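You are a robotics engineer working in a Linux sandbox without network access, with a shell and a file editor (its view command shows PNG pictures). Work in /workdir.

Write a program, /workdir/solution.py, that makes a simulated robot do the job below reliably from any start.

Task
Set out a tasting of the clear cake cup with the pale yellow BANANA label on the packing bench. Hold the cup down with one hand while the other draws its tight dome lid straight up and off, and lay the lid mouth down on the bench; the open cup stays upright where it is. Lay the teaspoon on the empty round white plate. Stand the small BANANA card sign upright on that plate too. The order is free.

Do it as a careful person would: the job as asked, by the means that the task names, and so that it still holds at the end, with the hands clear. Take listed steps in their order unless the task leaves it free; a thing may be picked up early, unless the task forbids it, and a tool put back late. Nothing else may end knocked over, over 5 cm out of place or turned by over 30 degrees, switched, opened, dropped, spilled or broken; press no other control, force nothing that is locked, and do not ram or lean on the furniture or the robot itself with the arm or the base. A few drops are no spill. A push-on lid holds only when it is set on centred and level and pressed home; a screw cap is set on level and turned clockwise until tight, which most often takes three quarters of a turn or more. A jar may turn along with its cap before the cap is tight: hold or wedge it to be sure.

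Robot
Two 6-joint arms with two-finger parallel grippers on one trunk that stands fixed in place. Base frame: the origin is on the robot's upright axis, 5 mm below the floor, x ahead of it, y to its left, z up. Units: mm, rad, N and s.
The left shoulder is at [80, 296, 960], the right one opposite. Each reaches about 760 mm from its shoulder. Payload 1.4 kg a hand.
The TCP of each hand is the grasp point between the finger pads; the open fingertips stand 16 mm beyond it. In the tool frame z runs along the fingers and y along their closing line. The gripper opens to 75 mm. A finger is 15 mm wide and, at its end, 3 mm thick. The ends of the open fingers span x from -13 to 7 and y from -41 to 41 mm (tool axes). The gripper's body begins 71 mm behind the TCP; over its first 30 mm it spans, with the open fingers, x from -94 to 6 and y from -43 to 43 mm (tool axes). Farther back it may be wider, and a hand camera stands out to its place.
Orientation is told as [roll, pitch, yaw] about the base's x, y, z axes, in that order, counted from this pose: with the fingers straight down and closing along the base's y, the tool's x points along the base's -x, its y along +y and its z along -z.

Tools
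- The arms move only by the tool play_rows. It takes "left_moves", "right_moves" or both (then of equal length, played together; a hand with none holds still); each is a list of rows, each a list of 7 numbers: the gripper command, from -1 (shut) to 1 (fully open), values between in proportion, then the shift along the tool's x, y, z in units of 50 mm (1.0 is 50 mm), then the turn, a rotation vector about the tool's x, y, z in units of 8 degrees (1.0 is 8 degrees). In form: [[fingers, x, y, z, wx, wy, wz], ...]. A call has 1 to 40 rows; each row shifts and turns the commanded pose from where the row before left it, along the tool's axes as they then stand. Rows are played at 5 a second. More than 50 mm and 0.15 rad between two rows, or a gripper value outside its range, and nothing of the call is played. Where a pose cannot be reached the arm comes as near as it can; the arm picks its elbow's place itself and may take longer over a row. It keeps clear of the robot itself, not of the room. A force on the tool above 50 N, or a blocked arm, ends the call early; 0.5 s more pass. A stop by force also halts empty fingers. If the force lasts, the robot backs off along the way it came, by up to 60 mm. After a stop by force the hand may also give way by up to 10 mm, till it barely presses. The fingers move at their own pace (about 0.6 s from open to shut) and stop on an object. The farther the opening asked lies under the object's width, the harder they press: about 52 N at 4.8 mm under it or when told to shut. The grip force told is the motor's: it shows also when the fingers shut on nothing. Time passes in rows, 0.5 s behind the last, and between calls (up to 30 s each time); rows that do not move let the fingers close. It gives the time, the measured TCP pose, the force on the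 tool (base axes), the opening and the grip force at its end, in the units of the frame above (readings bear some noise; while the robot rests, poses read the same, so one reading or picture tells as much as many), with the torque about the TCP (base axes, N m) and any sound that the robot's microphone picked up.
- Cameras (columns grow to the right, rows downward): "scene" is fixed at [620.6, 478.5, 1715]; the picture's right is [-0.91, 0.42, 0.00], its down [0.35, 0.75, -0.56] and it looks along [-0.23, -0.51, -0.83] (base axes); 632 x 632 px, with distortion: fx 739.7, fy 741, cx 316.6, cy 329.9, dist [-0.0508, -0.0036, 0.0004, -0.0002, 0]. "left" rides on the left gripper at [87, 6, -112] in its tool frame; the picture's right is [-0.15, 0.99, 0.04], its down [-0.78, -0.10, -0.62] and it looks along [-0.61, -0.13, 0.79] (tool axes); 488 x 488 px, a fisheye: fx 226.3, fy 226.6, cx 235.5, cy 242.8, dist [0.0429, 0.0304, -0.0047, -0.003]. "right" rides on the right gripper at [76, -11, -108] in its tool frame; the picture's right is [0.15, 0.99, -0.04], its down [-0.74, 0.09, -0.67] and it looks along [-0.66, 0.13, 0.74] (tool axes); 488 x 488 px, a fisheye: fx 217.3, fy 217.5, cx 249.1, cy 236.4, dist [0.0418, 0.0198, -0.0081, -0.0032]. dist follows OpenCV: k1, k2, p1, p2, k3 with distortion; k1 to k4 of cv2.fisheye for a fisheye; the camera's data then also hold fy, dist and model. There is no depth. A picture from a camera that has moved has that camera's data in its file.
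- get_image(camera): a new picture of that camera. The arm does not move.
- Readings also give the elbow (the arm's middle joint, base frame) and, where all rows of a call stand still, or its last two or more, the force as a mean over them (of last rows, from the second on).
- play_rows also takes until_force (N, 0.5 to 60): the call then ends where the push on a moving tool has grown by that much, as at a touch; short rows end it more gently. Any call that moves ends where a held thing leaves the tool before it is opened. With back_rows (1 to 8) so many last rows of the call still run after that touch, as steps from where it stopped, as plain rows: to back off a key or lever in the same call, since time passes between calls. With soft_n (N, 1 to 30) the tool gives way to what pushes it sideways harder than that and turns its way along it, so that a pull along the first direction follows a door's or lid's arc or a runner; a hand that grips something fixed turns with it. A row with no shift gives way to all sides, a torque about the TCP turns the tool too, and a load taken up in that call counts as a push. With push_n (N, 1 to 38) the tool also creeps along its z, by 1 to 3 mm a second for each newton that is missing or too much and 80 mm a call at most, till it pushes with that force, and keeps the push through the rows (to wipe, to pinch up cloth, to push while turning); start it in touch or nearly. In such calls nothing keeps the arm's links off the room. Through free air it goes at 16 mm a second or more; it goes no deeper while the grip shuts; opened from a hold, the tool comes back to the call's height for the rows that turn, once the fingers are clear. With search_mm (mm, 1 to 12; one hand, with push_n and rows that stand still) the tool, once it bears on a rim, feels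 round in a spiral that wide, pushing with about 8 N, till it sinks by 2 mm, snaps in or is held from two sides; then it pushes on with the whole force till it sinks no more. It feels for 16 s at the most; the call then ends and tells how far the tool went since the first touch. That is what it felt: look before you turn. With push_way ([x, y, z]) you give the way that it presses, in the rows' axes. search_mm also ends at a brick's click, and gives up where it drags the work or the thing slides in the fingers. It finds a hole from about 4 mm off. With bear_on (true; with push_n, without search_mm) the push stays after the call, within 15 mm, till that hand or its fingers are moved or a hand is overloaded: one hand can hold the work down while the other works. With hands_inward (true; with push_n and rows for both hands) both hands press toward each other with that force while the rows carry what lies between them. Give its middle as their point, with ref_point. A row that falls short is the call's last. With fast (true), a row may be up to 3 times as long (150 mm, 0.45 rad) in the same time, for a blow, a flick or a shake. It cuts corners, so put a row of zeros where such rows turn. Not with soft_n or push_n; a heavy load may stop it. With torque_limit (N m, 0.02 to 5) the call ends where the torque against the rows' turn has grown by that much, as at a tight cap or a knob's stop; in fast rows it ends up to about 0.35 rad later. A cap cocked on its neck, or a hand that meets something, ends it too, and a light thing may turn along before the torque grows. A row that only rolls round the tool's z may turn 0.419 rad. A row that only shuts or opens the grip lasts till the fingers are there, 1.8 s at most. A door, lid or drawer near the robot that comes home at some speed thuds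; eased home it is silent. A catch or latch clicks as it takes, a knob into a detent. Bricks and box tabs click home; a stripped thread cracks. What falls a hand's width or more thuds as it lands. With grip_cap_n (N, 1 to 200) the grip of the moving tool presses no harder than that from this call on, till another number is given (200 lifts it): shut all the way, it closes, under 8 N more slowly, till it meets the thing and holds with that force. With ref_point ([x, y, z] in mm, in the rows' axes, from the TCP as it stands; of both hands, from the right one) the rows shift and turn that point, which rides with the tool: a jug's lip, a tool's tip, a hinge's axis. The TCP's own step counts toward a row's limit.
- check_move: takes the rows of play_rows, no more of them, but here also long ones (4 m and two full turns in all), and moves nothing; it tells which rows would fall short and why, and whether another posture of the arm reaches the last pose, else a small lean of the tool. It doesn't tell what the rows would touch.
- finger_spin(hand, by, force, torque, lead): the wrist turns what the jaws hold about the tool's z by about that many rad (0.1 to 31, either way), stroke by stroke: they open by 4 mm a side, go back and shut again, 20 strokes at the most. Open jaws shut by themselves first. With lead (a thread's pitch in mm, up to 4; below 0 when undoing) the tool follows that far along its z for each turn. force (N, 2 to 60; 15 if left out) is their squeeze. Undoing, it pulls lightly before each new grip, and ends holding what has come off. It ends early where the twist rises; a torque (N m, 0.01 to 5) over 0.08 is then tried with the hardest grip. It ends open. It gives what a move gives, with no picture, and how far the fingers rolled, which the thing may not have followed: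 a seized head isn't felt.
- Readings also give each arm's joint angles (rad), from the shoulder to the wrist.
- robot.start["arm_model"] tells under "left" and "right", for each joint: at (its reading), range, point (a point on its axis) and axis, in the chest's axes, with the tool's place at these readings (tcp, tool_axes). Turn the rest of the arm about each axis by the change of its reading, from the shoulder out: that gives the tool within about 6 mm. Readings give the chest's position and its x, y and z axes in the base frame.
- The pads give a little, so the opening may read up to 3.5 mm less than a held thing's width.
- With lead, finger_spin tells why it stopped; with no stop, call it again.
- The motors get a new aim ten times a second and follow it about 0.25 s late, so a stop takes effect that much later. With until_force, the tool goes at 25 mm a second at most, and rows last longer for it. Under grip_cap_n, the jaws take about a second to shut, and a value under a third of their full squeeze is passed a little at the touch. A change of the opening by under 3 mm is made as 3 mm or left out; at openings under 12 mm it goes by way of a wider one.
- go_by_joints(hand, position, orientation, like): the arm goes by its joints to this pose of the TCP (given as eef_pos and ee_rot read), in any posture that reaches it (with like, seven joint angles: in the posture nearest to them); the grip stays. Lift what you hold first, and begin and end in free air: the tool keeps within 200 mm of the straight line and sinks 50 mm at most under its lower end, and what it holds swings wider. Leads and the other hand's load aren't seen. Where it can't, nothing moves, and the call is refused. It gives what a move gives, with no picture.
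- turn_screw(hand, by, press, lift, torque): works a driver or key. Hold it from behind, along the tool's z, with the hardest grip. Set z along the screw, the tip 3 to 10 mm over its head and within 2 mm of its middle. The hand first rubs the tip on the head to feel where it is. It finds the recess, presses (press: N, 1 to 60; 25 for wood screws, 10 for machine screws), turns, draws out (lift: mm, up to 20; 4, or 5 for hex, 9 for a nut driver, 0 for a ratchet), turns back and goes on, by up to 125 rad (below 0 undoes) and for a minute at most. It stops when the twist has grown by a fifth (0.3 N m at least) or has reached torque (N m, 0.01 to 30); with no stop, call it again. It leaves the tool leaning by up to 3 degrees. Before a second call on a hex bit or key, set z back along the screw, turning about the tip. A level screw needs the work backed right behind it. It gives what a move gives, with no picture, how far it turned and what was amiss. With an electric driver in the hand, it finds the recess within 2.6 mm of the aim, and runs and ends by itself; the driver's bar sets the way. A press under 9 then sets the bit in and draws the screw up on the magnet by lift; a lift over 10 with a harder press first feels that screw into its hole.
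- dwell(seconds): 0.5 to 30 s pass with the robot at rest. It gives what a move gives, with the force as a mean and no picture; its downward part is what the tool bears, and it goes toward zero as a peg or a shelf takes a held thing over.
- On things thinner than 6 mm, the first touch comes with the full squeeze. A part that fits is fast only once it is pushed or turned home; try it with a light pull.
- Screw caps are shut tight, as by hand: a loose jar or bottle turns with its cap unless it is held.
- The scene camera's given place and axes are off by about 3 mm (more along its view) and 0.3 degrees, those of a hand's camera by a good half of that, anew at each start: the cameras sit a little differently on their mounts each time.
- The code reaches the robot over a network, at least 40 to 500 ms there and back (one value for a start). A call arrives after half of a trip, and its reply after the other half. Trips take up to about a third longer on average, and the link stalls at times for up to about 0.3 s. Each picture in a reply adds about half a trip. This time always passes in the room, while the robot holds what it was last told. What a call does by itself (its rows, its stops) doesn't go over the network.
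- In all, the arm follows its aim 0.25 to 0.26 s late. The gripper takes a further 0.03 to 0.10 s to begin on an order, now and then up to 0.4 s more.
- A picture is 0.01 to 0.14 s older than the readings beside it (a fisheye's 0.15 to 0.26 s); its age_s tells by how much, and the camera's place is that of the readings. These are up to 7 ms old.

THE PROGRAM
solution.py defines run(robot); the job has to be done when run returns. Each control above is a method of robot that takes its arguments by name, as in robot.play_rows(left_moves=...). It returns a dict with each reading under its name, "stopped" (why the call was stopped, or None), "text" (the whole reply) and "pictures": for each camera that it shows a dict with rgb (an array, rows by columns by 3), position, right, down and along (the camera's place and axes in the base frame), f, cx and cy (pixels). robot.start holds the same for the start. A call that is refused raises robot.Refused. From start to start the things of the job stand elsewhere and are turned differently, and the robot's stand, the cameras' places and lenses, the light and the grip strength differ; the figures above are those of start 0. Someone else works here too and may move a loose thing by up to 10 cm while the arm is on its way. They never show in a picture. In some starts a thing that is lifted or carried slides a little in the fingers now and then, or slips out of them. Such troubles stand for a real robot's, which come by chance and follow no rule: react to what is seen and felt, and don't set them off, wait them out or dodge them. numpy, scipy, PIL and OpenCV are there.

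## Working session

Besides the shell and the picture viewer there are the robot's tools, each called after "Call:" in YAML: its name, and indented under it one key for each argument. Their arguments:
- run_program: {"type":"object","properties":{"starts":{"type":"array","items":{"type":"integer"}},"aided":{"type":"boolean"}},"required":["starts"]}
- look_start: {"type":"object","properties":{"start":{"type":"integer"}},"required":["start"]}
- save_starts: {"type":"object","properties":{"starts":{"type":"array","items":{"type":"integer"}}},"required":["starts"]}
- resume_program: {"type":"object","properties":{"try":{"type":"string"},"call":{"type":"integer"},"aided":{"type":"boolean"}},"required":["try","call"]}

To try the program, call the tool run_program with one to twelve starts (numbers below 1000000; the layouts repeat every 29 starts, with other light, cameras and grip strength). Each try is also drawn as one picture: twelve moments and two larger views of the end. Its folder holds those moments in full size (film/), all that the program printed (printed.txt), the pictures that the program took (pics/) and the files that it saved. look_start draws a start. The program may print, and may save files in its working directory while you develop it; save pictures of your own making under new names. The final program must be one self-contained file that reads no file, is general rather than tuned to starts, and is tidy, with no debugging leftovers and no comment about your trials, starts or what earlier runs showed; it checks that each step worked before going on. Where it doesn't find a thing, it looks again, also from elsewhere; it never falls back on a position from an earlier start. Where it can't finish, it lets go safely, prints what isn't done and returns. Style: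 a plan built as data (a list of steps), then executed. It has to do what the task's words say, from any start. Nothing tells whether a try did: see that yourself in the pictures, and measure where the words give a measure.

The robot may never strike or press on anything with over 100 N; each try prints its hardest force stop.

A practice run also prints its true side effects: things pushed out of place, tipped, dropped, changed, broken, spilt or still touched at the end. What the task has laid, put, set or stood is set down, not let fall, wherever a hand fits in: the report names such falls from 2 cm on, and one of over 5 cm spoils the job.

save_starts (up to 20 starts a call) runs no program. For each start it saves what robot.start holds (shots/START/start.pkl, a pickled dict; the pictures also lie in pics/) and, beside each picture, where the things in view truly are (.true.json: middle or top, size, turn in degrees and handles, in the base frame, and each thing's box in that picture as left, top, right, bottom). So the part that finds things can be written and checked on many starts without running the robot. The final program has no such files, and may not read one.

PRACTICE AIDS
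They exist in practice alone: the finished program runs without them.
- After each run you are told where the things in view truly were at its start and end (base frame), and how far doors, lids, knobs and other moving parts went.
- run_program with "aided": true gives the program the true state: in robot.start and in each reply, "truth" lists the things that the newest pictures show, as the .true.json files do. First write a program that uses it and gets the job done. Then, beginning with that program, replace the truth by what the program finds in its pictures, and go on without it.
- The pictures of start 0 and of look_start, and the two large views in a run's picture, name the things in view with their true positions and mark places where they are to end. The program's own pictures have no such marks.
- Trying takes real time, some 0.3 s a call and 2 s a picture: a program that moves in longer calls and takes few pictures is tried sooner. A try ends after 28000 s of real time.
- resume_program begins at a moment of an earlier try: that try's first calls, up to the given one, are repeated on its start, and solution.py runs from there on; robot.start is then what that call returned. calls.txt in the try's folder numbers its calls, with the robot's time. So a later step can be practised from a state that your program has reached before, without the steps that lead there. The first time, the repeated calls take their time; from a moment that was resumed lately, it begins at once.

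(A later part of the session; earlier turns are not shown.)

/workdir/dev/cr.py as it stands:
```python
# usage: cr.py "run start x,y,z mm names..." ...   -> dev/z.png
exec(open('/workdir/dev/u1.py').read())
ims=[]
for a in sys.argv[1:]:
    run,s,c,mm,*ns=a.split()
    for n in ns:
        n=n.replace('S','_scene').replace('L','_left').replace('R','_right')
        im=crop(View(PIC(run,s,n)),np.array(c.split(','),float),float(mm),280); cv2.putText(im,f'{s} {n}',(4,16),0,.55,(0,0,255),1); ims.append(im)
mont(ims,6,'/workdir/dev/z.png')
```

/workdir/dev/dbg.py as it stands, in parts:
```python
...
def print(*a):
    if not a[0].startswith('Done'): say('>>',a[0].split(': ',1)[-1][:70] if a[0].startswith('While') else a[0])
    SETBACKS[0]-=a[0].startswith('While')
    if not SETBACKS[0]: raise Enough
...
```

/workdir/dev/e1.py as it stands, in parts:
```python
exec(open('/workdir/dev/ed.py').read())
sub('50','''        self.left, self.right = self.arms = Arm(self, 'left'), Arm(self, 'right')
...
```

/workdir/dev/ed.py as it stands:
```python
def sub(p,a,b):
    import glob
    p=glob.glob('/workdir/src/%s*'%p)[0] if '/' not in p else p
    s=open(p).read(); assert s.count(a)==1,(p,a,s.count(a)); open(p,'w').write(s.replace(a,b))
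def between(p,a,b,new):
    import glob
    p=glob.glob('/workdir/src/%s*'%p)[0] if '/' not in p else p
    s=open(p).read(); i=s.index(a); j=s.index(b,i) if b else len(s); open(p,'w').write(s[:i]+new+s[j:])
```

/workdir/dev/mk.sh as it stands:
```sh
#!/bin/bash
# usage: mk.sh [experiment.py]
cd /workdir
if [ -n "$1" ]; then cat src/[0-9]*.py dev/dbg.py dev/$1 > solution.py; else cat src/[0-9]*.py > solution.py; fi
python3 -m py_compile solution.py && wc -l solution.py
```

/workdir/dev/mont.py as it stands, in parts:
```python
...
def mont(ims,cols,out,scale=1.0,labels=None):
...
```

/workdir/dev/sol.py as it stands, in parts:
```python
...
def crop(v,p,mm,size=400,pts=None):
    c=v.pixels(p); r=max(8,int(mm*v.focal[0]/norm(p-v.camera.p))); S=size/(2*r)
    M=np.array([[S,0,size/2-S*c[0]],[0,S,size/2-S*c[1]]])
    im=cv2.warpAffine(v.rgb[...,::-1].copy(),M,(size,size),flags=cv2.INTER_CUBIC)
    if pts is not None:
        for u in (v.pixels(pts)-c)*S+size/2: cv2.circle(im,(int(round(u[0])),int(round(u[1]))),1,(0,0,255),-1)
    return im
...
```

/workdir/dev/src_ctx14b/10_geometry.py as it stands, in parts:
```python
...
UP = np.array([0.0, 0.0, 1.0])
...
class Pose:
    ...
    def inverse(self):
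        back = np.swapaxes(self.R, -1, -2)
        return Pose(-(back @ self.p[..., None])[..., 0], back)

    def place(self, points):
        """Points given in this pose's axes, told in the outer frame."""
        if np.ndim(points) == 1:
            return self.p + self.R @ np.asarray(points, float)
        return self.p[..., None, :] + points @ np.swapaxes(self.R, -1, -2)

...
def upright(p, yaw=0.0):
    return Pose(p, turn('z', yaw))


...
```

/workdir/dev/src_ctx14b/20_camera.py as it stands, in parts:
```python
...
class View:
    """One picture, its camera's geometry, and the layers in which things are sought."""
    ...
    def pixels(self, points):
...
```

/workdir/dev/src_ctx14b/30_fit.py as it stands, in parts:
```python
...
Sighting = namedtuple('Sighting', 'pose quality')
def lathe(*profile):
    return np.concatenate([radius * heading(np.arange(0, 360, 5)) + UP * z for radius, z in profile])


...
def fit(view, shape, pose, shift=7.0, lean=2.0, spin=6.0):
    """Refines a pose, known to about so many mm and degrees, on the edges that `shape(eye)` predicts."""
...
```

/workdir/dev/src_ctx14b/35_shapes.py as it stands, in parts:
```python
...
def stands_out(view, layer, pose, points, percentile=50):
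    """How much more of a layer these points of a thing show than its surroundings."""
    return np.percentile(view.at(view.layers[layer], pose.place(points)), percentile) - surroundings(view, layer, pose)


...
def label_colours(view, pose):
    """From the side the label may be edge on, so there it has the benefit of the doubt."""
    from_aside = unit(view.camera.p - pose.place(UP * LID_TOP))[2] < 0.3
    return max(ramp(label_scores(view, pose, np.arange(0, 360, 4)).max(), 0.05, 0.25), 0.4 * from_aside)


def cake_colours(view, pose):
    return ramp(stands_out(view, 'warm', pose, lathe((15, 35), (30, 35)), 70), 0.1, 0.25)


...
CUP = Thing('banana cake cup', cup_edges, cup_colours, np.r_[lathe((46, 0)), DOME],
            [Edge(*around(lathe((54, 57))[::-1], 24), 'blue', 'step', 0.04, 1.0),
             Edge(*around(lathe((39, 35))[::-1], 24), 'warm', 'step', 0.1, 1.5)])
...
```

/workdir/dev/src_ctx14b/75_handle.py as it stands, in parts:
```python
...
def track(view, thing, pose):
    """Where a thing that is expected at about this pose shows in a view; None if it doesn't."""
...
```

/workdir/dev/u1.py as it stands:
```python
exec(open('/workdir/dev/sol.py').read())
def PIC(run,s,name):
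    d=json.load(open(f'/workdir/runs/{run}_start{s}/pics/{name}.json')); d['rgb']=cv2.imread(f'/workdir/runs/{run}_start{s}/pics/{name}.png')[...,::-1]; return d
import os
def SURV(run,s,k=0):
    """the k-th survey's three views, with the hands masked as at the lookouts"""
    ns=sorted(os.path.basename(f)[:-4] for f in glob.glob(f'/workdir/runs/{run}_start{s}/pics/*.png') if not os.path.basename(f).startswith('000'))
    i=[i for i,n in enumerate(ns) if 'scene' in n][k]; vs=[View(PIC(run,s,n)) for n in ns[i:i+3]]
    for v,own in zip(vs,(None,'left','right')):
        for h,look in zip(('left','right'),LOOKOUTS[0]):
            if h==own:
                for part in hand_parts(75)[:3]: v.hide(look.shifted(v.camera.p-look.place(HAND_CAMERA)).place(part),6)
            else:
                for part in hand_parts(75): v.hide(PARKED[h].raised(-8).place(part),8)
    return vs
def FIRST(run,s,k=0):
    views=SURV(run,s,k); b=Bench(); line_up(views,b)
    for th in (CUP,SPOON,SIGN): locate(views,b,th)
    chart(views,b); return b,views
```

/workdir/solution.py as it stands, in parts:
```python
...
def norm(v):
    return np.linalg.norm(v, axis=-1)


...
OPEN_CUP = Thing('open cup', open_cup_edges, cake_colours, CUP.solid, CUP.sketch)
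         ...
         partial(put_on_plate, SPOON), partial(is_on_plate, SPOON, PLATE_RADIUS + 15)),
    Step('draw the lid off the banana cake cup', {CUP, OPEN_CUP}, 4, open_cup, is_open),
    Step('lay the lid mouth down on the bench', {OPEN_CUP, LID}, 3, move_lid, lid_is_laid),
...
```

```bash
cd /workdir && python3 dev/cr.py "115 291 540,290,945 130 056S 107R 118R 129S 145R 148R 169R 186R 192S 239R 247R 255S"
```

```text
(no output)
```

View /workdir/dev/z.png

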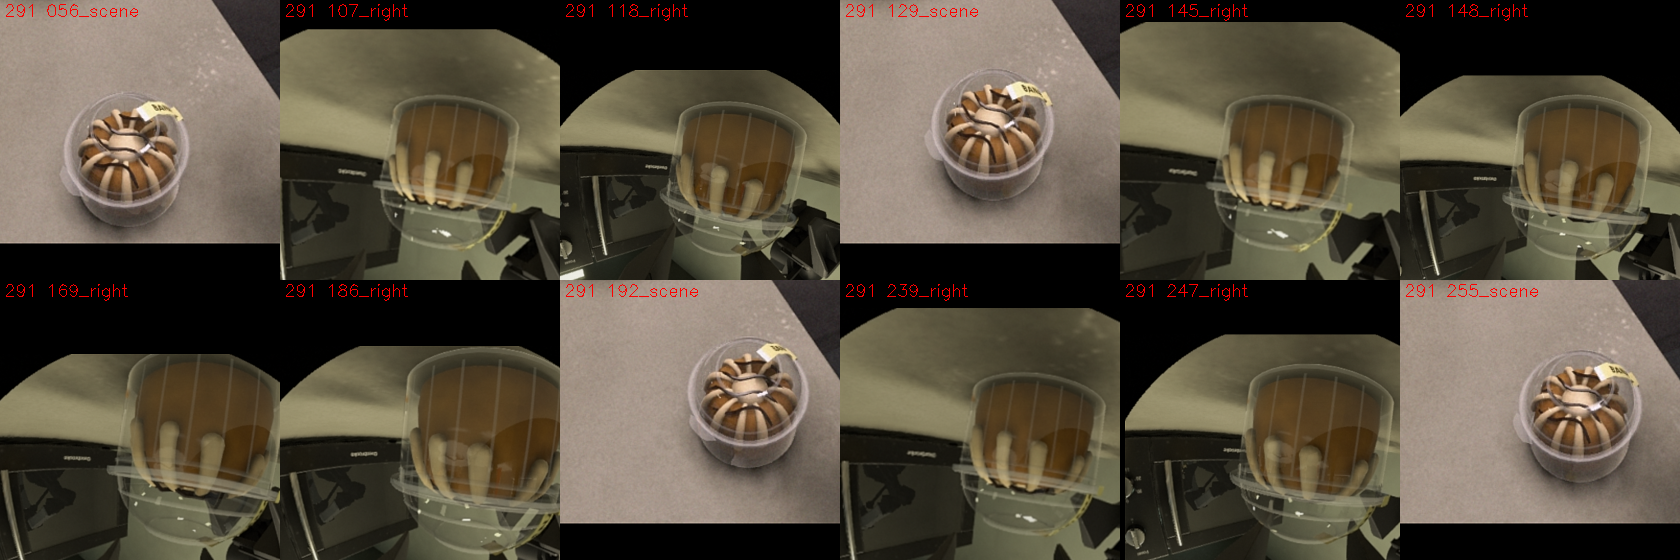

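```bash
cd /workdir && cat > /tmp/k.py <<'EOF'
exec(open('/workdir/dev/u1.py').read())
ims=[]
for run,s,seq,p0 in (('115','291',('107','118'),(536,287,904)),('115','291',('145','148','169','186'),(536,287,904)),('115','291',('239','247'),(518,283,904)),('115','291',('295','299'),(524,283,904))):
    P=upright(p0,-85)
    for n in seq:
        v=View(PIC(run,s,n+'_right'))
        T=track(v,CUP,P)
        seen=CUP.fit(v,P,6) if T is None else Sighting(T,CUP.fit(v,T,2).quality)
        P=seen.pose
        print(n,T is not None,P.place(UP*60).round(),P.R[:,2].round(2),'q %.2f cake %.2f label %.2f'%(seen.quality,cake_colours(v,P),label_colours(v,P)),'warm %.2f'%stands_out(v,'warm',P,lathe((15,35),(30,35)),70))
        if n in('118','148','169','186','247'):
            im=cv2.resize(v.rgb[...,::-1],None,fx=1.5,fy=1.5,interpolation=cv2.INTER_CUBIC); im=cv2.convertScaleAbs(im,alpha=1.6)
            for k,e in enumerate(CUP.shape(P.inverse().place(v.camera.p))):
                for q in v.pixels(P.place(e.points)): cv2.circle(im,tuple(int(x) for x in q*1.5+.25),1,(0,0,255) if k<2 else (0,255,0),-1)
            c=(v.pixels(P.place(UP*50))*1.5).astype(int)
            ims.append(cv2.copyMakeBorder(im,300,300,300,300,0)[c[1]+300-150:c[1]+300+150,c[0]+300-150:c[0]+300+150])
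cv2.imwrite('/workdir/dev/z.png',np.hstack(ims))
EOF
python3 /tmp/k.py
```

```text
107 True [510. 286. 989.] [-0.  -0.1  1. ] q 0.40 cake 1.00 label 1.00 warm 0.44
118 True [507. 293. 993.] [-0.  -0.1  1. ] q 0.29 cake 1.00 label 1.00 warm 0.66
145 True [523. 290. 991.] [-0.  -0.1  1. ] q 0.25 cake 1.00 label 1.00 warm 0.43
148 True [506. 290. 994.] [-0.  -0.1  1. ] q 0.32 cake 1.00 label 1.00 warm 0.44
169 True [488. 280. 987.] [-0.  -0.1  1. ] q 0.39 cake 1.00 label 1.00 warm 0.40
186 True [480. 274. 988.] [-0.  -0.1  1. ] q 0.24 cake 1.00 label 1.00 warm 0.73
239 True [490. 288. 989.] [-0.  -0.1  1. ] q 0.38 cake 1.00 label 1.00 warm 0.52
247 True [489. 294. 990.] [-0.  -0.1  1. ] q 0.29 cake 1.00 label 1.00 warm 0.66
295 True [500. 292. 989.] [-0.  -0.1  1. ] q 0.38 cake 1.00 label 1.00 warm 0.51
299 True [500. 301. 994.] [-0.  -0.1  1. ] q 0.32 cake 1.00 label 1.00 warm 0.55
```

View /workdir/dev/z.png

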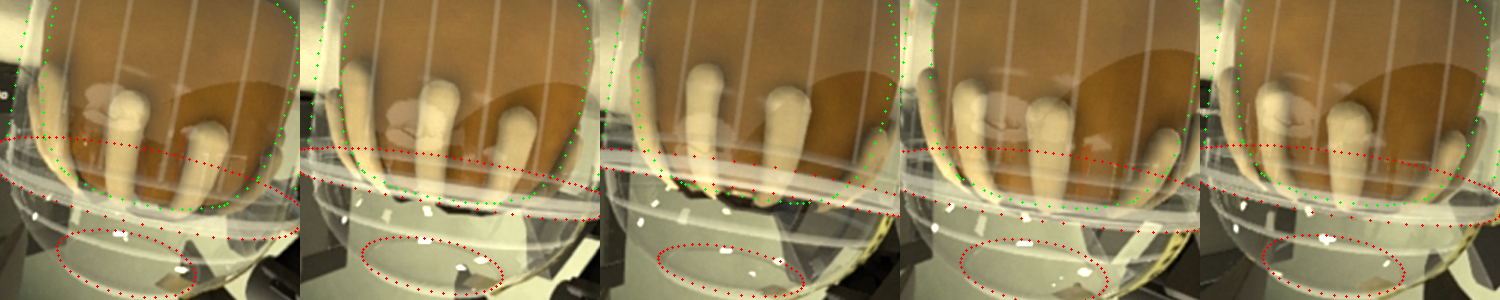

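```bash
cd /workdir && python3 - <<'EOF'
exec(open('/workdir/dev/ed.py').read())
sub('90','''{CUP, OPEN_CUP}, 4, open_cup''','''{CUP, OPEN_CUP}, 6, open_cup''')
EOF
bash dev/mk.sh; awk 'length>120' solution.py; cp solution.py dev/solution_118.py; md5sum solution.py; diff dev/solution_115.py solution.py
```

```text
1712 solution.py
47914fc522e10be85abbad326bc60b91  solution.py
1556c1556
<         """Lifts the lid if it is off, and takes the holding hand away."""
---
>         """Lifts the pulling hand unless it would take the cup along, and takes the holding hand away."""
1558c1558,1559
<         aims = {puller: self.at_rest[puller].raised(70 * self.body.heard_pop), holder: backed(self.at_rest[holder], 10)}
---
>         free = self.body.heard_pop or not holds_lid(puller)
>         aims = {puller: self.at_rest[puller].raised(70 * free), holder: backed(self.at_rest[holder], 10)}
1676c1677
<     Step('draw the lid off the banana cake cup', {CUP, OPEN_CUP}, 4, open_cup, is_open),
---
>     Step('draw the lid off the banana cake cup', {CUP, OPEN_CUP}, 6, open_cup, is_open),
```

Call:
run_program:
  starts: [300,301,302,303,304,305,306,307,308,309]

```text
start 300: the program ran to its end; ended at 261 s after 177 calls; force stops 0; side effects: none; picture: runs/118_start300/film.png
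truly, at the start (base frame, mm): banana cake cup middle [530.0, 148.0, 929.0], turned -81.0 degrees; teaspoon middle [442.0, 79.0, 908.0], turned 84.0 degrees; side plate middle [515.0, -150.0, 911.0], turned -45.0 degrees; banana sign middle [538.0, -318.0, 926.0], turned -108.0 degrees; small banana cake middle [530.0, 148.0, 935.0], turned -53.0 degrees; banana dome lid middle [530.0, 148.0, 976.0], turned -81.0 degrees; cream jug middle [700.0, -248.0, 951.0], turned 178.0 degrees; right bench cupboard door middle [433.0, -496.0, 511.0], turned to 0.0 degrees (shut 0.0, open 108.0)
truly, at the end (base frame, mm): banana cake cup middle [532.0, 136.0, 929.0], turned -82.0 degrees; teaspoon middle [517.0, -115.0, 916.0], turned 8.0 degrees; side plate middle [520.0, -149.0, 911.0], turned -42.0 degrees; banana sign middle [503.0, -169.0, 932.0], turned -175.0 degrees; small banana cake middle [532.0, 137.0, 935.0], turned -54.0 degrees; banana dome lid middle [576.0, -477.0, 919.0], turned -97.0 degrees; cream jug middle [700.0, -248.0, 951.0], turned 178.0 degrees; spare silk sunflower middle [749.0, -389.0, 952.0], turned 92.0 degrees; bud pot middle [746.0, -389.0, 927.0], turned 92.0 degrees; carrot dome lid middle [681.0, -618.0, 976.0], turned -85.0 degrees
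truly, parts that move: right bench cupboard door turns from 0 (shut) to 108 (open) degrees: 0 at the start, 0 to 0 on the way, 0 at the end; microwave door turns from 0 (shut) to 100 (open) degrees: 0 at the start, 0 to 0 on the way, 0 at the end; microwave power dial turns from 0 (shut) to 180 (open) degrees: 180 at the start, 180 to 180 on the way, 180 at the end; microwave timer dial turns from 0 (shut) to 300 (open) degrees: 0 at the start, 0 to 0 on the way, 0 at the end; left bench cupboard door turns from 0 (shut) to 108 (open) degrees: 0 at the start, 0 to 0 on the way, 0 at the end; stand mixer beater turns from 0 (shut) to 180 (open) degrees: 0 at the start, 0 to 0 on the way, 0 at the end
Done: lay the teaspoon on the plate.
Done: draw the lid off the banana cake cup.
Done: lay the lid mouth down on the bench.
Done: stand the sign on the plate.

start 301: the program ran to its end; ended at 336 s after 212 calls; force stops 0; side effects: none; picture: runs/118_start301/film.png
truly, at the start (base frame, mm): banana cake cup middle [547.0, 204.0, 930.0], turned -87.0 degrees; teaspoon middle [413.0, 108.0, 909.0], turned 101.0 degrees; side plate middle [475.0, -241.0, 912.0], turned -102.0 degrees; banana sign middle [550.0, -412.0, 926.0], turned -176.0 degrees; small banana cake middle [547.0, 204.0, 936.0], turned -59.0 degrees; banana dome lid middle [547.0, 204.0, 976.0], turned -87.0 degrees; cream jug middle [655.0, -145.0, 952.0], turned -171.0 degrees; right bench cupboard door middle [436.0, -453.0, 512.0], turned to 0.0 degrees (shut 0.0, open 108.0); left bench cupboard door middle [411.0, 113.0, 512.0], turned to 0.0 degrees (shut 0.0, open 108.0); bud pot middle [747.0, -342.0, 928.0], turned 93.0 degrees; spare silk sunflower middle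 [750.0, -341.0, 952.0], turned 92.0 degrees
truly, at the end (base frame, mm): banana cake cup middle [548.0, 196.0, 930.0], turned -83.0 degrees; teaspoon middle [465.0, -205.0, 917.0], turned 4.0 degrees; side plate middle [475.0, -241.0, 912.0], turned -102.0 degrees; banana sign middle [472.0, -251.0, 932.0], turned 178.0 degrees; small banana cake middle [548.0, 197.0, 936.0], turned -56.0 degrees; cream jug middle [655.0, -145.0, 952.0], turned -171.0 degrees; spare silk sunflower middle [750.0, -341.0, 952.0], turned 92.0 degrees; bud pot middle [747.0, -342.0, 928.0], turned 93.0 degrees; banana dome lid middle [623.0, 51.0, 920.0], turned -89.0 degrees; microwave door middle [804.0, 253.0, 1043.0], turned to 0.0 degrees (shut 0.0, open 100.0); carrot dome lid middle [755.0, -545.0, 976.0], turned -80.0 degrees
truly, parts that move: right bench cupboard door turns from 0 (shut) to 108 (open) degrees: 0 at the start, 0 to 0 on the way, 0 at the end; left bench cupboard door turns from 0 (shut) to 108 (open) degrees: 0 at the start, 0 to 0 on the way, 0 at the end; microwave door turns from 0 (shut) to 100 (open) degrees: 0 at the start, 0 to 0 on the way, 0 at the end; microwave power dial turns from 0 (shut) to 180 (open) degrees: 180 at the start, 180 to 180 on the way, 180 at the end; microwave timer dial turns from 0 (shut) to 300 (open) degrees: 0 at the start, 0 to 0 on the way, 0 at the end; microwave turntable turns from 0 (shut) to 90 (open) degrees: 0 at the start, 0 to 0 on the way, 0 at the end
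While trying to lay the teaspoon on the plate: a move was stopped: stopped in row 7 (right hand): the held thing left the tool; the commanded pose is now the measured one.
Done: lay the teaspoon on the plate.
Done: draw the lid off the banana cake cup.
Done: lay the lid mouth down on the bench.
Done: stand the sign on the plate.

start 302: the program ran to its end; ended at 278 s after 206 calls; force stops 0; side effects: none; picture: runs/118_start302/film.png
truly, at the start (base frame, mm): banana cake cup middle [556.0, 232.0, 930.0], turned -80.0 degrees; teaspoon middle [531.0, 78.0, 909.0], turned 152.0 degrees; side plate middle [443.0, -65.0, 912.0], turned 60.0 degrees; banana sign middle [351.0, -303.0, 927.0], turned -129.0 degrees; banana dome lid middle [556.0, 232.0, 977.0], turned -80.0 degrees; small banana cake middle [556.0, 232.0, 937.0], turned -52.0 degrees; carrot dome lid middle [589.0, -586.0, 977.0], turned -129.0 degrees; small carrot cake middle [589.0, -586.0, 937.0], turned 158.0 degrees; carrot cake cup middle [589.0, -586.0, 930.0], turned -129.0 degrees
truly, at the end (base frame, mm): banana cake cup middle [566.0, 206.0, 930.0], turned -68.0 degrees; teaspoon middle [450.0, -26.0, 919.0], turned 164.0 degrees; side plate middle [443.0, -65.0, 912.0], turned 60.0 degrees; banana sign middle [440.0, -78.0, 934.0], turned 177.0 degrees; banana dome lid middle [517.0, -256.0, 921.0], turned -56.0 degrees; small banana cake middle [567.0, 207.0, 937.0], turned -40.0 degrees; spare silk sunflower middle [675.0, -310.0, 953.0], turned 83.0 degrees; bud pot middle [672.0, -311.0, 928.0], turned 83.0 degrees; carrot dome lid middle [589.0, -586.0, 977.0], turned -129.0 degrees; small carrot cake middle [589.0, -586.0, 937.0], turned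 158.0 degrees; carrot cake cup middle [589.0, -586.0, 930.0], turned -129.0 degrees; cream jug middle [667.0, -158.0, 952.0], turned -150.0 degrees
truly, parts that move: microwave power dial turns from 0 (shut) to 180 (open) degrees: 180 at the start, 180 to 180 on the way, 180 at the end; microwave timer dial turns from 0 (shut) to 300 (open) degrees: 0 at the start, 0 to 0 on the way, 0 at the end; microwave door turns from 0 (shut) to 100 (open) degrees: 0 at the start, 0 to 0 on the way, 0 at the end; stand mixer beater turns from 0 (shut) to 180 (open) degrees: 0 at the start, 0 to 0 on the way, 0 at the end; microwave turntable turns from 0 (shut) to 90 (open) degrees: 0 at the start, 0 to 0 on the way, 0 at the end; right bench cupboard door turns from 0 (shut) to 108 (open) degrees: 0 at the start, 0 to 0 on the way, 0 at the end
Done: lay the teaspoon on the plate.
Done: draw the lid off the banana cake cup.
Done: lay the lid mouth down on the bench.
Done: stand the sign on the plate.

start 303: the program ran to its end; ended at 330 s after 211 calls; force stops 0; side effects: none; picture: runs/118_start303/film.png
truly, at the start (base frame, mm): banana cake cup middle [560.0, 272.0, 924.0], turned -111.0 degrees; teaspoon middle [461.0, 116.0, 904.0], turned 17.0 degrees; side plate middle [473.0, -97.0, 906.0], turned -9.0 degrees; banana sign middle [446.0, -258.0, 922.0], turned 129.0 degrees; banana dome lid middle [560.0, 272.0, 971.0], turned -111.0 degrees; small banana cake middle [560.0, 272.0, 931.0], turned -83.0 degrees; carrot dome lid middle [600.0, -546.0, 971.0], turned -57.0 degrees; small carrot cake middle [600.0, -546.0, 931.0], turned -130.0 degrees; carrot cake cup middle [600.0, -546.0, 924.0], turned -57.0 degrees
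truly, at the end (base frame, mm): banana cake cup middle [532.0, 267.0, 924.0], turned -107.0 degrees; teaspoon middle [474.0, -64.0, 911.0], turned -1.0 degrees; side plate middle [475.0, -96.0, 906.0], turned -9.0 degrees; banana sign middle [480.0, -108.0, 928.0], turned 170.0 degrees; small banana cake middle [533.0, 266.0, 931.0], turned -79.0 degrees; spare silk sunflower middle [679.0, -298.0, 947.0], turned 84.0 degrees; banana dome lid middle [544.0, 107.0, 915.0], turned -123.0 degrees; carrot dome lid middle [600.0, -546.0, 971.0], turned -57.0 degrees; bud pot middle [677.0, -298.0, 922.0], turned 84.0 degrees; small carrot cake middle [600.0, -546.0, 931.0], turned -130.0 degrees; carrot cake cup middle [600.0, -546.0, 924.0], turned -57.0 degrees; cream jug middle [679.0, -136.0, 946.0], turned -162.0 degrees
truly, parts that move: microwave power dial turns from 0 (shut) to 180 (open) degrees: 180 at the start, 180 to 180 on the way, 180 at the end; microwave timer dial turns from 0 (shut) to 300 (open) degrees: 0 at the start, 0 to 0 on the way, 0 at the end; microwave door turns from 0 (shut) to 100 (open) degrees: 0 at the start, 0 to 0 on the way, 0 at the end; left bench cupboard door turns from 0 (shut) to 108 (open) degrees: 0 at the start, 0 to 0 on the way, 0 at the end; stand mixer beater turns from 0 (shut) to 180 (open) degrees: 0 at the start, 0 to 0 on the way, 0 at the end
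While trying to lay the teaspoon on the plate: the teaspoon is not where it was.
Done: lay the teaspoon on the plate.
Done: draw the lid off the banana cake cup.
Done: lay the lid mouth down on the bench.
Done: stand the sign on the plate.

start 304: the program ran to its end; ended at 294 s after 213 calls; force stops 0; side effects: none; picture: runs/118_start304/film.png
truly, at the start (base frame, mm): banana cake cup middle [626.0, 349.0, 931.0], turned -108.0 degrees; teaspoon middle [573.0, 223.0, 910.0], turned -176.0 degrees; side plate middle [591.0, 19.0, 913.0], turned 95.0 degrees; banana sign middle [554.0, -268.0, 928.0], turned -118.0 degrees; right bench cupboard door middle [492.0, -317.0, 513.0], turned to 0.0 degrees (shut 0.0, open 108.0); spare silk sunflower middle [812.0, -222.0, 954.0], turned 89.0 degrees; bud pot middle [809.0, -222.0, 929.0], turned 90.0 degrees; small banana cake middle [626.0, 349.0, 937.0], turned -80.0 degrees; carrot cake cup middle [774.0, -501.0, 931.0], turned -39.0 degrees; small carrot cake middle [774.0, -501.0, 937.0], turned -112.0 degrees; banana dome lid middle [626.0, 349.0, 978.0], turned -108.0 degrees; carrot dome lid middle [774.0, -501.0, 978.0], turned -39.0 degrees
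truly, at the end (base frame, mm): banana cake cup middle [603.0, 318.0, 931.0], turned -107.0 degrees; teaspoon middle [592.0, 49.0, 917.0], turned 179.0 degrees; side plate middle [592.0, 21.0, 913.0], turned 94.0 degrees; banana sign middle [604.0, 2.0, 935.0], turned 180.0 degrees; small banana cake middle [602.0, 317.0, 937.0], turned -81.0 degrees; banana dome lid middle [621.0, 498.0, 921.0], turned -101.0 degrees
truly, parts that move: right bench cupboard door turns from 0 (shut) to 108 (open) degrees: 0 at the start, 0 to 0 on the way, 0 at the end; microwave power dial turns from 0 (shut) to 180 (open) degrees: 180 at the start, 180 to 180 on the way, 180 at the end; microwave timer dial turns from 0 (shut) to 300 (open) degrees: 0 at the start, 0 to 0 on the way, 0 at the end; microwave door turns from 0 (shut) to 100 (open) degrees: 0 at the start, 0 to 0 on the way, 0 at the end; left bench cupboard door turns from 0 (shut) to 108 (open) degrees: 0 at the start, 0 to 0 on the way, 0 at the end; microwave turntable turns from 0 (shut) to 90 (open) degrees: 0 at the start, 0 to 0 on the way, 0 at the end; stand mixer beater turns from 0 (shut) to 180 (open) degrees: 0 at the start, 0 to 0 on the way, 0 at the end
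Done: lay the teaspoon on the plate.
Done: draw the lid off the banana cake cup.
Done: lay the lid mouth down on the bench.
Done: stand the sign on the plate.

start 305: the program ran to its end; ended at 341 s after 198 calls; force stops 0; side effects: none; picture: runs/118_start305/film.png
truly, at the start (base frame, mm): banana cake cup middle [560.0, 266.0, 938.0], turned -67.0 degrees; teaspoon middle [619.0, 184.0, 917.0], turned 7.0 degrees; side plate middle [548.0, -105.0, 920.0], turned 100.0 degrees; banana sign middle [449.0, -288.0, 934.0], turned -49.0 degrees; small banana cake middle [560.0, 266.0, 944.0], turned -39.0 degrees; banana dome lid middle [560.0, 266.0, 985.0], turned -67.0 degrees; left bench cupboard door middle [430.0, 193.0, 520.0], turned to 0.0 degrees (shut 0.0, open 108.0); right bench cupboard door middle [464.0, -373.0, 520.0], turned to 0.0 degrees (shut 0.0, open 108.0)
truly, at the end (base frame, mm): banana cake cup middle [542.0, 265.0, 938.0], turned -60.0 degrees; teaspoon middle [556.0, -75.0, 924.0], turned -17.0 degrees; side plate middle [548.0, -105.0, 920.0], turned 100.0 degrees; banana sign middle [536.0, -125.0, 940.0], turned -23.0 degrees; small banana cake middle [542.0, 266.0, 944.0], turned -35.0 degrees; banana dome lid middle [542.0, 115.0, 928.0], turned -95.0 degrees; spare silk sunflower middle [777.0, -256.0, 961.0], turned 93.0 degrees; carrot dome lid middle [782.0, -428.0, 985.0], turned -48.0 degrees; bud pot middle [774.0, -256.0, 936.0], turned 93.0 degrees; microwave door middle [821.0, 339.0, 1051.0], turned to 0.0 degrees (shut 0.0, open 100.0)
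truly, parts that move: left bench cupboard door turns from 0 (shut) to 108 (open) degrees: 0 at the start, 0 to 0 on the way, 0 at the end; right bench cupboard door turns from 0 (shut) to 108 (open) degrees: 0 at the start, 0 to 0 on the way, 0 at the end; microwave power dial turns from 0 (shut) to 180 (open) degrees: 180 at the start, 180 to 180 on the way, 180 at the end; microwave timer dial turns from 0 (shut) to 300 (open) degrees: 0 at the start, 0 to 0 on the way, 0 at the end; microwave door turns from 0 (shut) to 100 (open) degrees: 0 at the start, 0 to 0 on the way, 0 at the end; microwave turntable turns from 0 (shut) to 90 (open) degrees: 0 at the start, 0 to 0 on the way, 0 at the end
Done: lay the teaspoon on the plate.
Done: draw the lid off the banana cake cup.
Done: lay the lid mouth down on the bench.
Done: stand the sign on the plate.

start 306: the program ran to its end; ended at 547 s after 347 calls; force stops 0; side effects: none; picture: runs/118_start306/film.png
truly, at the start (base frame, mm): banana cake cup middle [644.0, 302.0, 932.0], turned -88.0 degrees; teaspoon middle [549.0, 245.0, 911.0], turned 136.0 degrees; side plate middle [630.0, -79.0, 914.0], turned 0.0 degrees; banana sign middle [619.0, -272.0, 929.0], turned 159.0 degrees; small banana cake middle [644.0, 302.0, 938.0], turned -60.0 degrees; banana dome lid middle [644.0, 302.0, 979.0], turned -88.0 degrees; left bench cupboard door middle [532.0, 239.0, 514.0], turned to 0.0 degrees (shut 0.0, open 108.0); right bench cupboard door middle [566.0, -326.0, 514.0], turned to 0.0 degrees (shut 0.0, open 108.0)
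truly, at the end (base frame, mm): banana cake cup middle [643.0, 304.0, 932.0], turned -72.0 degrees; teaspoon middle [625.0, -105.0, 917.0], turned 172.0 degrees; side plate middle [631.0, -79.0, 914.0], turned 0.0 degrees; banana sign middle [644.0, -53.0, 935.0], turned 170.0 degrees; small banana cake middle [643.0, 304.0, 938.0], turned -37.0 degrees; banana dome lid middle [683.0, 135.0, 923.0], turned -37.0 degrees
truly, parts that move: left bench cupboard door turns from 0 (shut) to 108 (open) degrees: 0 at the start, 0 to 0 on the way, 0 at the end; right bench cupboard door turns from 0 (shut) to 108 (open) degrees: 0 at the start, 0 to 0 on the way, 0 at the end; microwave power dial turns from 0 (shut) to 180 (open) degrees: 180 at the start, 180 to 180 on the way, 180 at the end; microwave timer dial turns from 0 (shut) to 300 (open) degrees: 0 at the start, 0 to 0 on the way, 0 at the end; microwave door turns from 0 (shut) to 100 (open) degrees: 0 at the start, 0 to 0 on the way, 0 at the end
While trying to draw the lid off the banana cake cup: the lid did not come off.
Done: lay the teaspoon on the plate.
Done: draw the lid off the banana cake cup.
Done: lay the lid mouth down on the bench.
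Done: stand the sign on the plate.

start 307: the program ran to its end; ended at 328 s after 225 calls; force stops 0; side effects: none; picture: runs/118_start307/film.png
truly, at the start (base frame, mm): banana cake cup middle [495.0, 225.0, 931.0], turned -92.0 degrees; teaspoon middle [493.0, 90.0, 910.0], turned 16.0 degrees; side plate middle [490.0, -83.0, 913.0], turned 6.0 degrees; banana sign middle [516.0, -277.0, 927.0], turned 9.0 degrees; banana dome lid middle [495.0, 225.0, 978.0], turned -92.0 degrees; small banana cake middle [495.0, 225.0, 937.0], turned -64.0 degrees; right bench cupboard door middle [434.0, -402.0, 513.0], turned to 0.0 degrees (shut 0.0, open 108.0); spare silk sunflower middle [740.0, -270.0, 954.0], turned 96.0 degrees; bud pot middle [738.0, -270.0, 929.0], turned 96.0 degrees
truly, at the end (base frame, mm): banana cake cup middle [494.0, 239.0, 931.0], turned -94.0 degrees; teaspoon middle [488.0, -53.0, 918.0], turned 2.0 degrees; side plate middle [490.0, -83.0, 913.0], turned 6.0 degrees; banana sign middle [477.0, -105.0, 933.0], turned 5.0 degrees; small banana cake middle [494.0, 240.0, 937.0], turned -66.0 degrees; banana dome lid middle [501.0, -417.0, 922.0], turned -149.0 degrees; microwave door middle [755.0, 326.0, 1044.0], turned to 0.0 degrees (shut 0.0, open 100.0); spare silk sunflower middle [740.0, -270.0, 954.0], turned 96.0 degrees; carrot dome lid middle [700.0, -528.0, 978.0], turned -111.0 degrees; bud pot middle [738.0, -270.0, 929.0], turned 96.0 degrees; small carrot cake middle [700.0, -528.0, 937.0], turned 176.0 degrees; carrot cake cup middle [700.0, -528.0, 931.0], turned -111.0 degrees; cream jug middle [700.0, -105.0, 953.0], turned -148.0 degrees; microwave power dial middle [753.0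, 95.0, 1098.0], turned to 180.0 degrees (shut 0.0, open 180.0)
truly, parts that move: right bench cupboard door turns from 0 (shut) to 108 (open) degrees: 0 at the start, 0 to 0 on the way, 0 at the end; microwave door turns from 0 (shut) to 100 (open) degrees: 0 at the start, 0 to 0 on the way, 0 at the end; microwave power dial turns from 0 (shut) to 180 (open) degrees: 180 at the start, 180 to 180 on the way, 180 at the end; microwave timer dial turns from 0 (shut) to 300 (open) degrees: 0 at the start, 0 to 0 on the way, 0 at the end; left bench cupboard door turns from 0 (shut) to 108 (open) degrees: 0 at the start, 0 to 0 on the way, 0 at the end; microwave turntable turns from 0 (shut) to 90 (open) degrees: 0 at the start, 0 to 0 on the way, 0 at the end; stand mixer beater turns from 0 (shut) to 180 (open) degrees: 0 at the start, 0 to 0 on the way, 0 at the end
While trying to lay the teaspoon on the plate: a move was stopped: stopped in row 7 (left hand): the held thing left the tool; the commanded pose is now the measured one.
Done: lay the teaspoon on the plate.
Done: draw the lid off the banana cake cup.
Done: lay the lid mouth down on the bench.
Done: stand the sign on the plate.

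start 308: the program ran to its end; ended at 287 s after 209 calls; force stops 0; side effects: none; picture: runs/118_start308/film.png
truly, at the start (base frame, mm): banana cake cup middle [567.0, 274.0, 937.0], turned -103.0 degrees; teaspoon middle [525.0, 103.0, 916.0], turned -50.0 degrees; side plate middle [530.0, -65.0, 919.0], turned 76.0 degrees; banana sign middle [555.0, -336.0, 933.0], turned -175.0 degrees; small banana cake middle [567.0, 274.0, 943.0], turned -75.0 degrees; banana dome lid middle [567.0, 274.0, 984.0], turned -103.0 degrees; right bench cupboard door middle [437.0, -391.0, 519.0], turned to 0.0 degrees (shut 0.0, open 108.0); left bench cupboard door middle [440.0, 176.0, 519.0], turned to 0.0 degrees (shut 0.0, open 108.0); spare silk sunflower middle [757.0, -294.0, 960.0], turned 90.0 degrees
truly, at the end (base frame, mm): banana cake cup middle [547.0, 270.0, 937.0], turned -98.0 degrees; teaspoon middle [536.0, -33.0, 924.0], turned -14.0 degrees; side plate middle [530.0, -65.0, 919.0], turned 76.0 degrees; banana sign middle [528.0, -85.0, 939.0], turned 170.0 degrees; small banana cake middle [546.0, 271.0, 943.0], turned -69.0 degrees; banana dome lid middle [501.0, 128.0, 927.0], turned -124.0 degrees; spare silk sunflower middle [757.0, -294.0, 960.0], turned 90.0 degrees; bud pot middle [754.0, -295.0, 935.0], turned 90.0 degrees
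truly, parts that move: right bench cupboard door turns from 0 (shut) to 108 (open) degrees: 0 at the start, 0 to 0 on the way, 0 at the end; left bench cupboard door turns from 0 (shut) to 108 (open) degrees: 0 at the start, 0 to 0 on the way, 0 at the end; microwave power dial turns from 0 (shut) to 180 (open) degrees: 180 at the start, 180 to 180 on the way, 180 at the end; microwave timer dial turns from 0 (shut) to 300 (open) degrees: 0 at the start, 0 to 0 on the way, 0 at the end; microwave door turns from 0 (shut) to 100 (open) degrees: 0 at the start, 0 to 0 on the way, 0 at the end; microwave turntable turns from 0 (shut) to 90 (open) degrees: 0 at the start, 0 to 0 on the way, 0 at the end
Done: lay the teaspoon on the plate.
Done: draw the lid off the banana cake cup.
Done: lay the lid mouth down on the bench.
Done: stand the sign on the plate.

start 309: the program ran to its end; ended at 302 s after 199 calls; force stops 0; side effects: none; picture: runs/118_start309/film.png
truly, at the start (base frame, mm): banana cake cup middle [605.0, 212.0, 932.0], turned -89.0 degrees; teaspoon middle [467.0, 59.0, 911.0], turned 66.0 degrees; side plate middle [562.0, -91.0, 914.0], turned 86.0 degrees; banana sign middle [478.0, -302.0, 930.0], turned -152.0 degrees; small banana cake middle [605.0, 212.0, 939.0], turned -61.0 degrees; banana dome lid middle [605.0, 212.0, 979.0], turned -89.0 degrees; right bench cupboard door middle [397.0, -420.0, 515.0], turned to 0.0 degrees (shut 0.0, open 108.0); spare silk sunflower middle [724.0, -355.0, 955.0], turned 84.0 degrees; bud pot middle [721.0, -356.0, 930.0], turned 84.0 degrees; left bench cupboard door middle [455.0, 143.0, 515.0], turned to 0.0 degrees (shut 0.0, open 108.0); cream jug middle [727.0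, -205.0, 954.0], turned -174.0 degrees
truly, at the end (base frame, mm): banana cake cup middle [585.0, 217.0, 932.0], turned -104.0 degrees; teaspoon middle [567.0, -125.0, 919.0], turned -4.0 degrees; side plate middle [563.0, -90.0, 914.0], turned 86.0 degrees; banana sign middle [575.0, -71.0, 936.0], turned -180.0 degrees; small banana cake middle [585.0, 217.0, 939.0], turned -75.0 degrees; banana dome lid middle [487.0, 93.0, 923.0], turned -160.0 degrees; spare silk sunflower middle [724.0, -355.0, 955.0], turned 84.0 degrees; bud pot middle [721.0, -356.0, 930.0], turned 84.0 degrees; cream jug middle [727.0, -205.0, 954.0], turned -174.0 degrees; carrot dome lid middle [702.0, -592.0, 979.0], turned -90.0 degrees
truly, parts that move: right bench cupboard door turns from 0 (shut) to 108 (open) degrees: 0 at the start, 0 to 0 on the way, 0 at the end; left bench cupboard door turns from 0 (shut) to 108 (open) degrees: 0 at the start, 0 to 0 on the way, 0 at the end; microwave power dial turns from 0 (shut) to 180 (open) degrees: 180 at the start, 180 to 180 on the way, 180 at the end; microwave timer dial turns from 0 (shut) to 300 (open) degrees: 0 at the start, 0 to 0 on the way, 0 at the end; microwave door turns from 0 (shut) to 100 (open) degrees: 0 at the start, 0 to 0 on the way, 0 at the end; microwave turntable turns from 0 (shut) to 90 (open) degrees: 0 at the start, 0 to 0 on the way, 0 at the end
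Done: lay the teaspoon on the plate.
Done: draw the lid off the banana cake cup.
Done: lay the lid mouth down on the bench.
Done: stand the sign on the plate.
```

```bash
cd /workdir && md5sum solution.py dev/solution_118.py && cat > /tmp/e.py <<'EOF'
exec(open('/workdir/dev/u1.py').read())
D={300:((520,-149,916),(576,-477,919),(532,136,929)),301:((475,-241,917),(623,51,920),(548,196,930)),302:((443,-65,917),(517,-256,921),(566,206,930)),303:((475,-96,911),(544,107,915),(532,267,924)),304:((592,21,918),(621,498,921),(603,318,931)),305:((548,-105,925),(542,115,928),(542,265,938)),306:((631,-79,919),(683,135,923),(643,304,932)),307:((490,-83,918),(501,-417,922),(494,239,931)),308:((530,-65,924),(501,128,927),(547,270,937)),309:((563,-90,919),(487,93,923),(585,217,932))}
a,b,c=[],[],[]
for s,(p,l,k) in D.items():
    vs=SURV('118',s,-1)
    im=crop(vs[0],np.array(p,float),120,165); cv2.putText(im,str(s),(4,16),0,.55,(0,0,255),1); a.append(im)
    v=min(vs[1:],key=lambda v:norm(v.camera.p-l)); b.append(np.ascontiguousarray(crop(v,np.array(l,float),75,165)[::-1,::-1]))
    c.append(np.ascontiguousarray(crop(vs[1],np.array(k,float),80,165)[::-1,::-1]))
mont(a+b+c,10,'/workdir/dev/z.png')
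EOF
python3 /tmp/e.py; md5sum solution.py
```

```text
47914fc522e10be85abbad326bc60b91  solution.py
47914fc522e10be85abbad326bc60b91  dev/solution_118.py
47914fc522e10be85abbad326bc60b91  solution.py
```

View /workdir/dev/z.png

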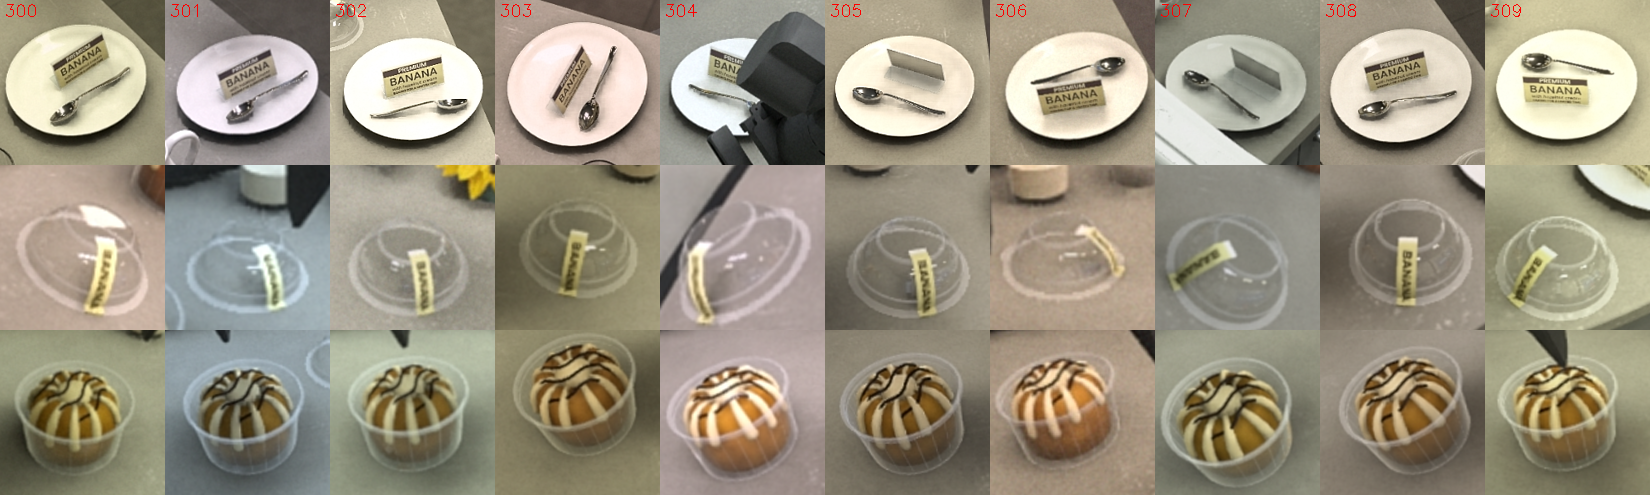

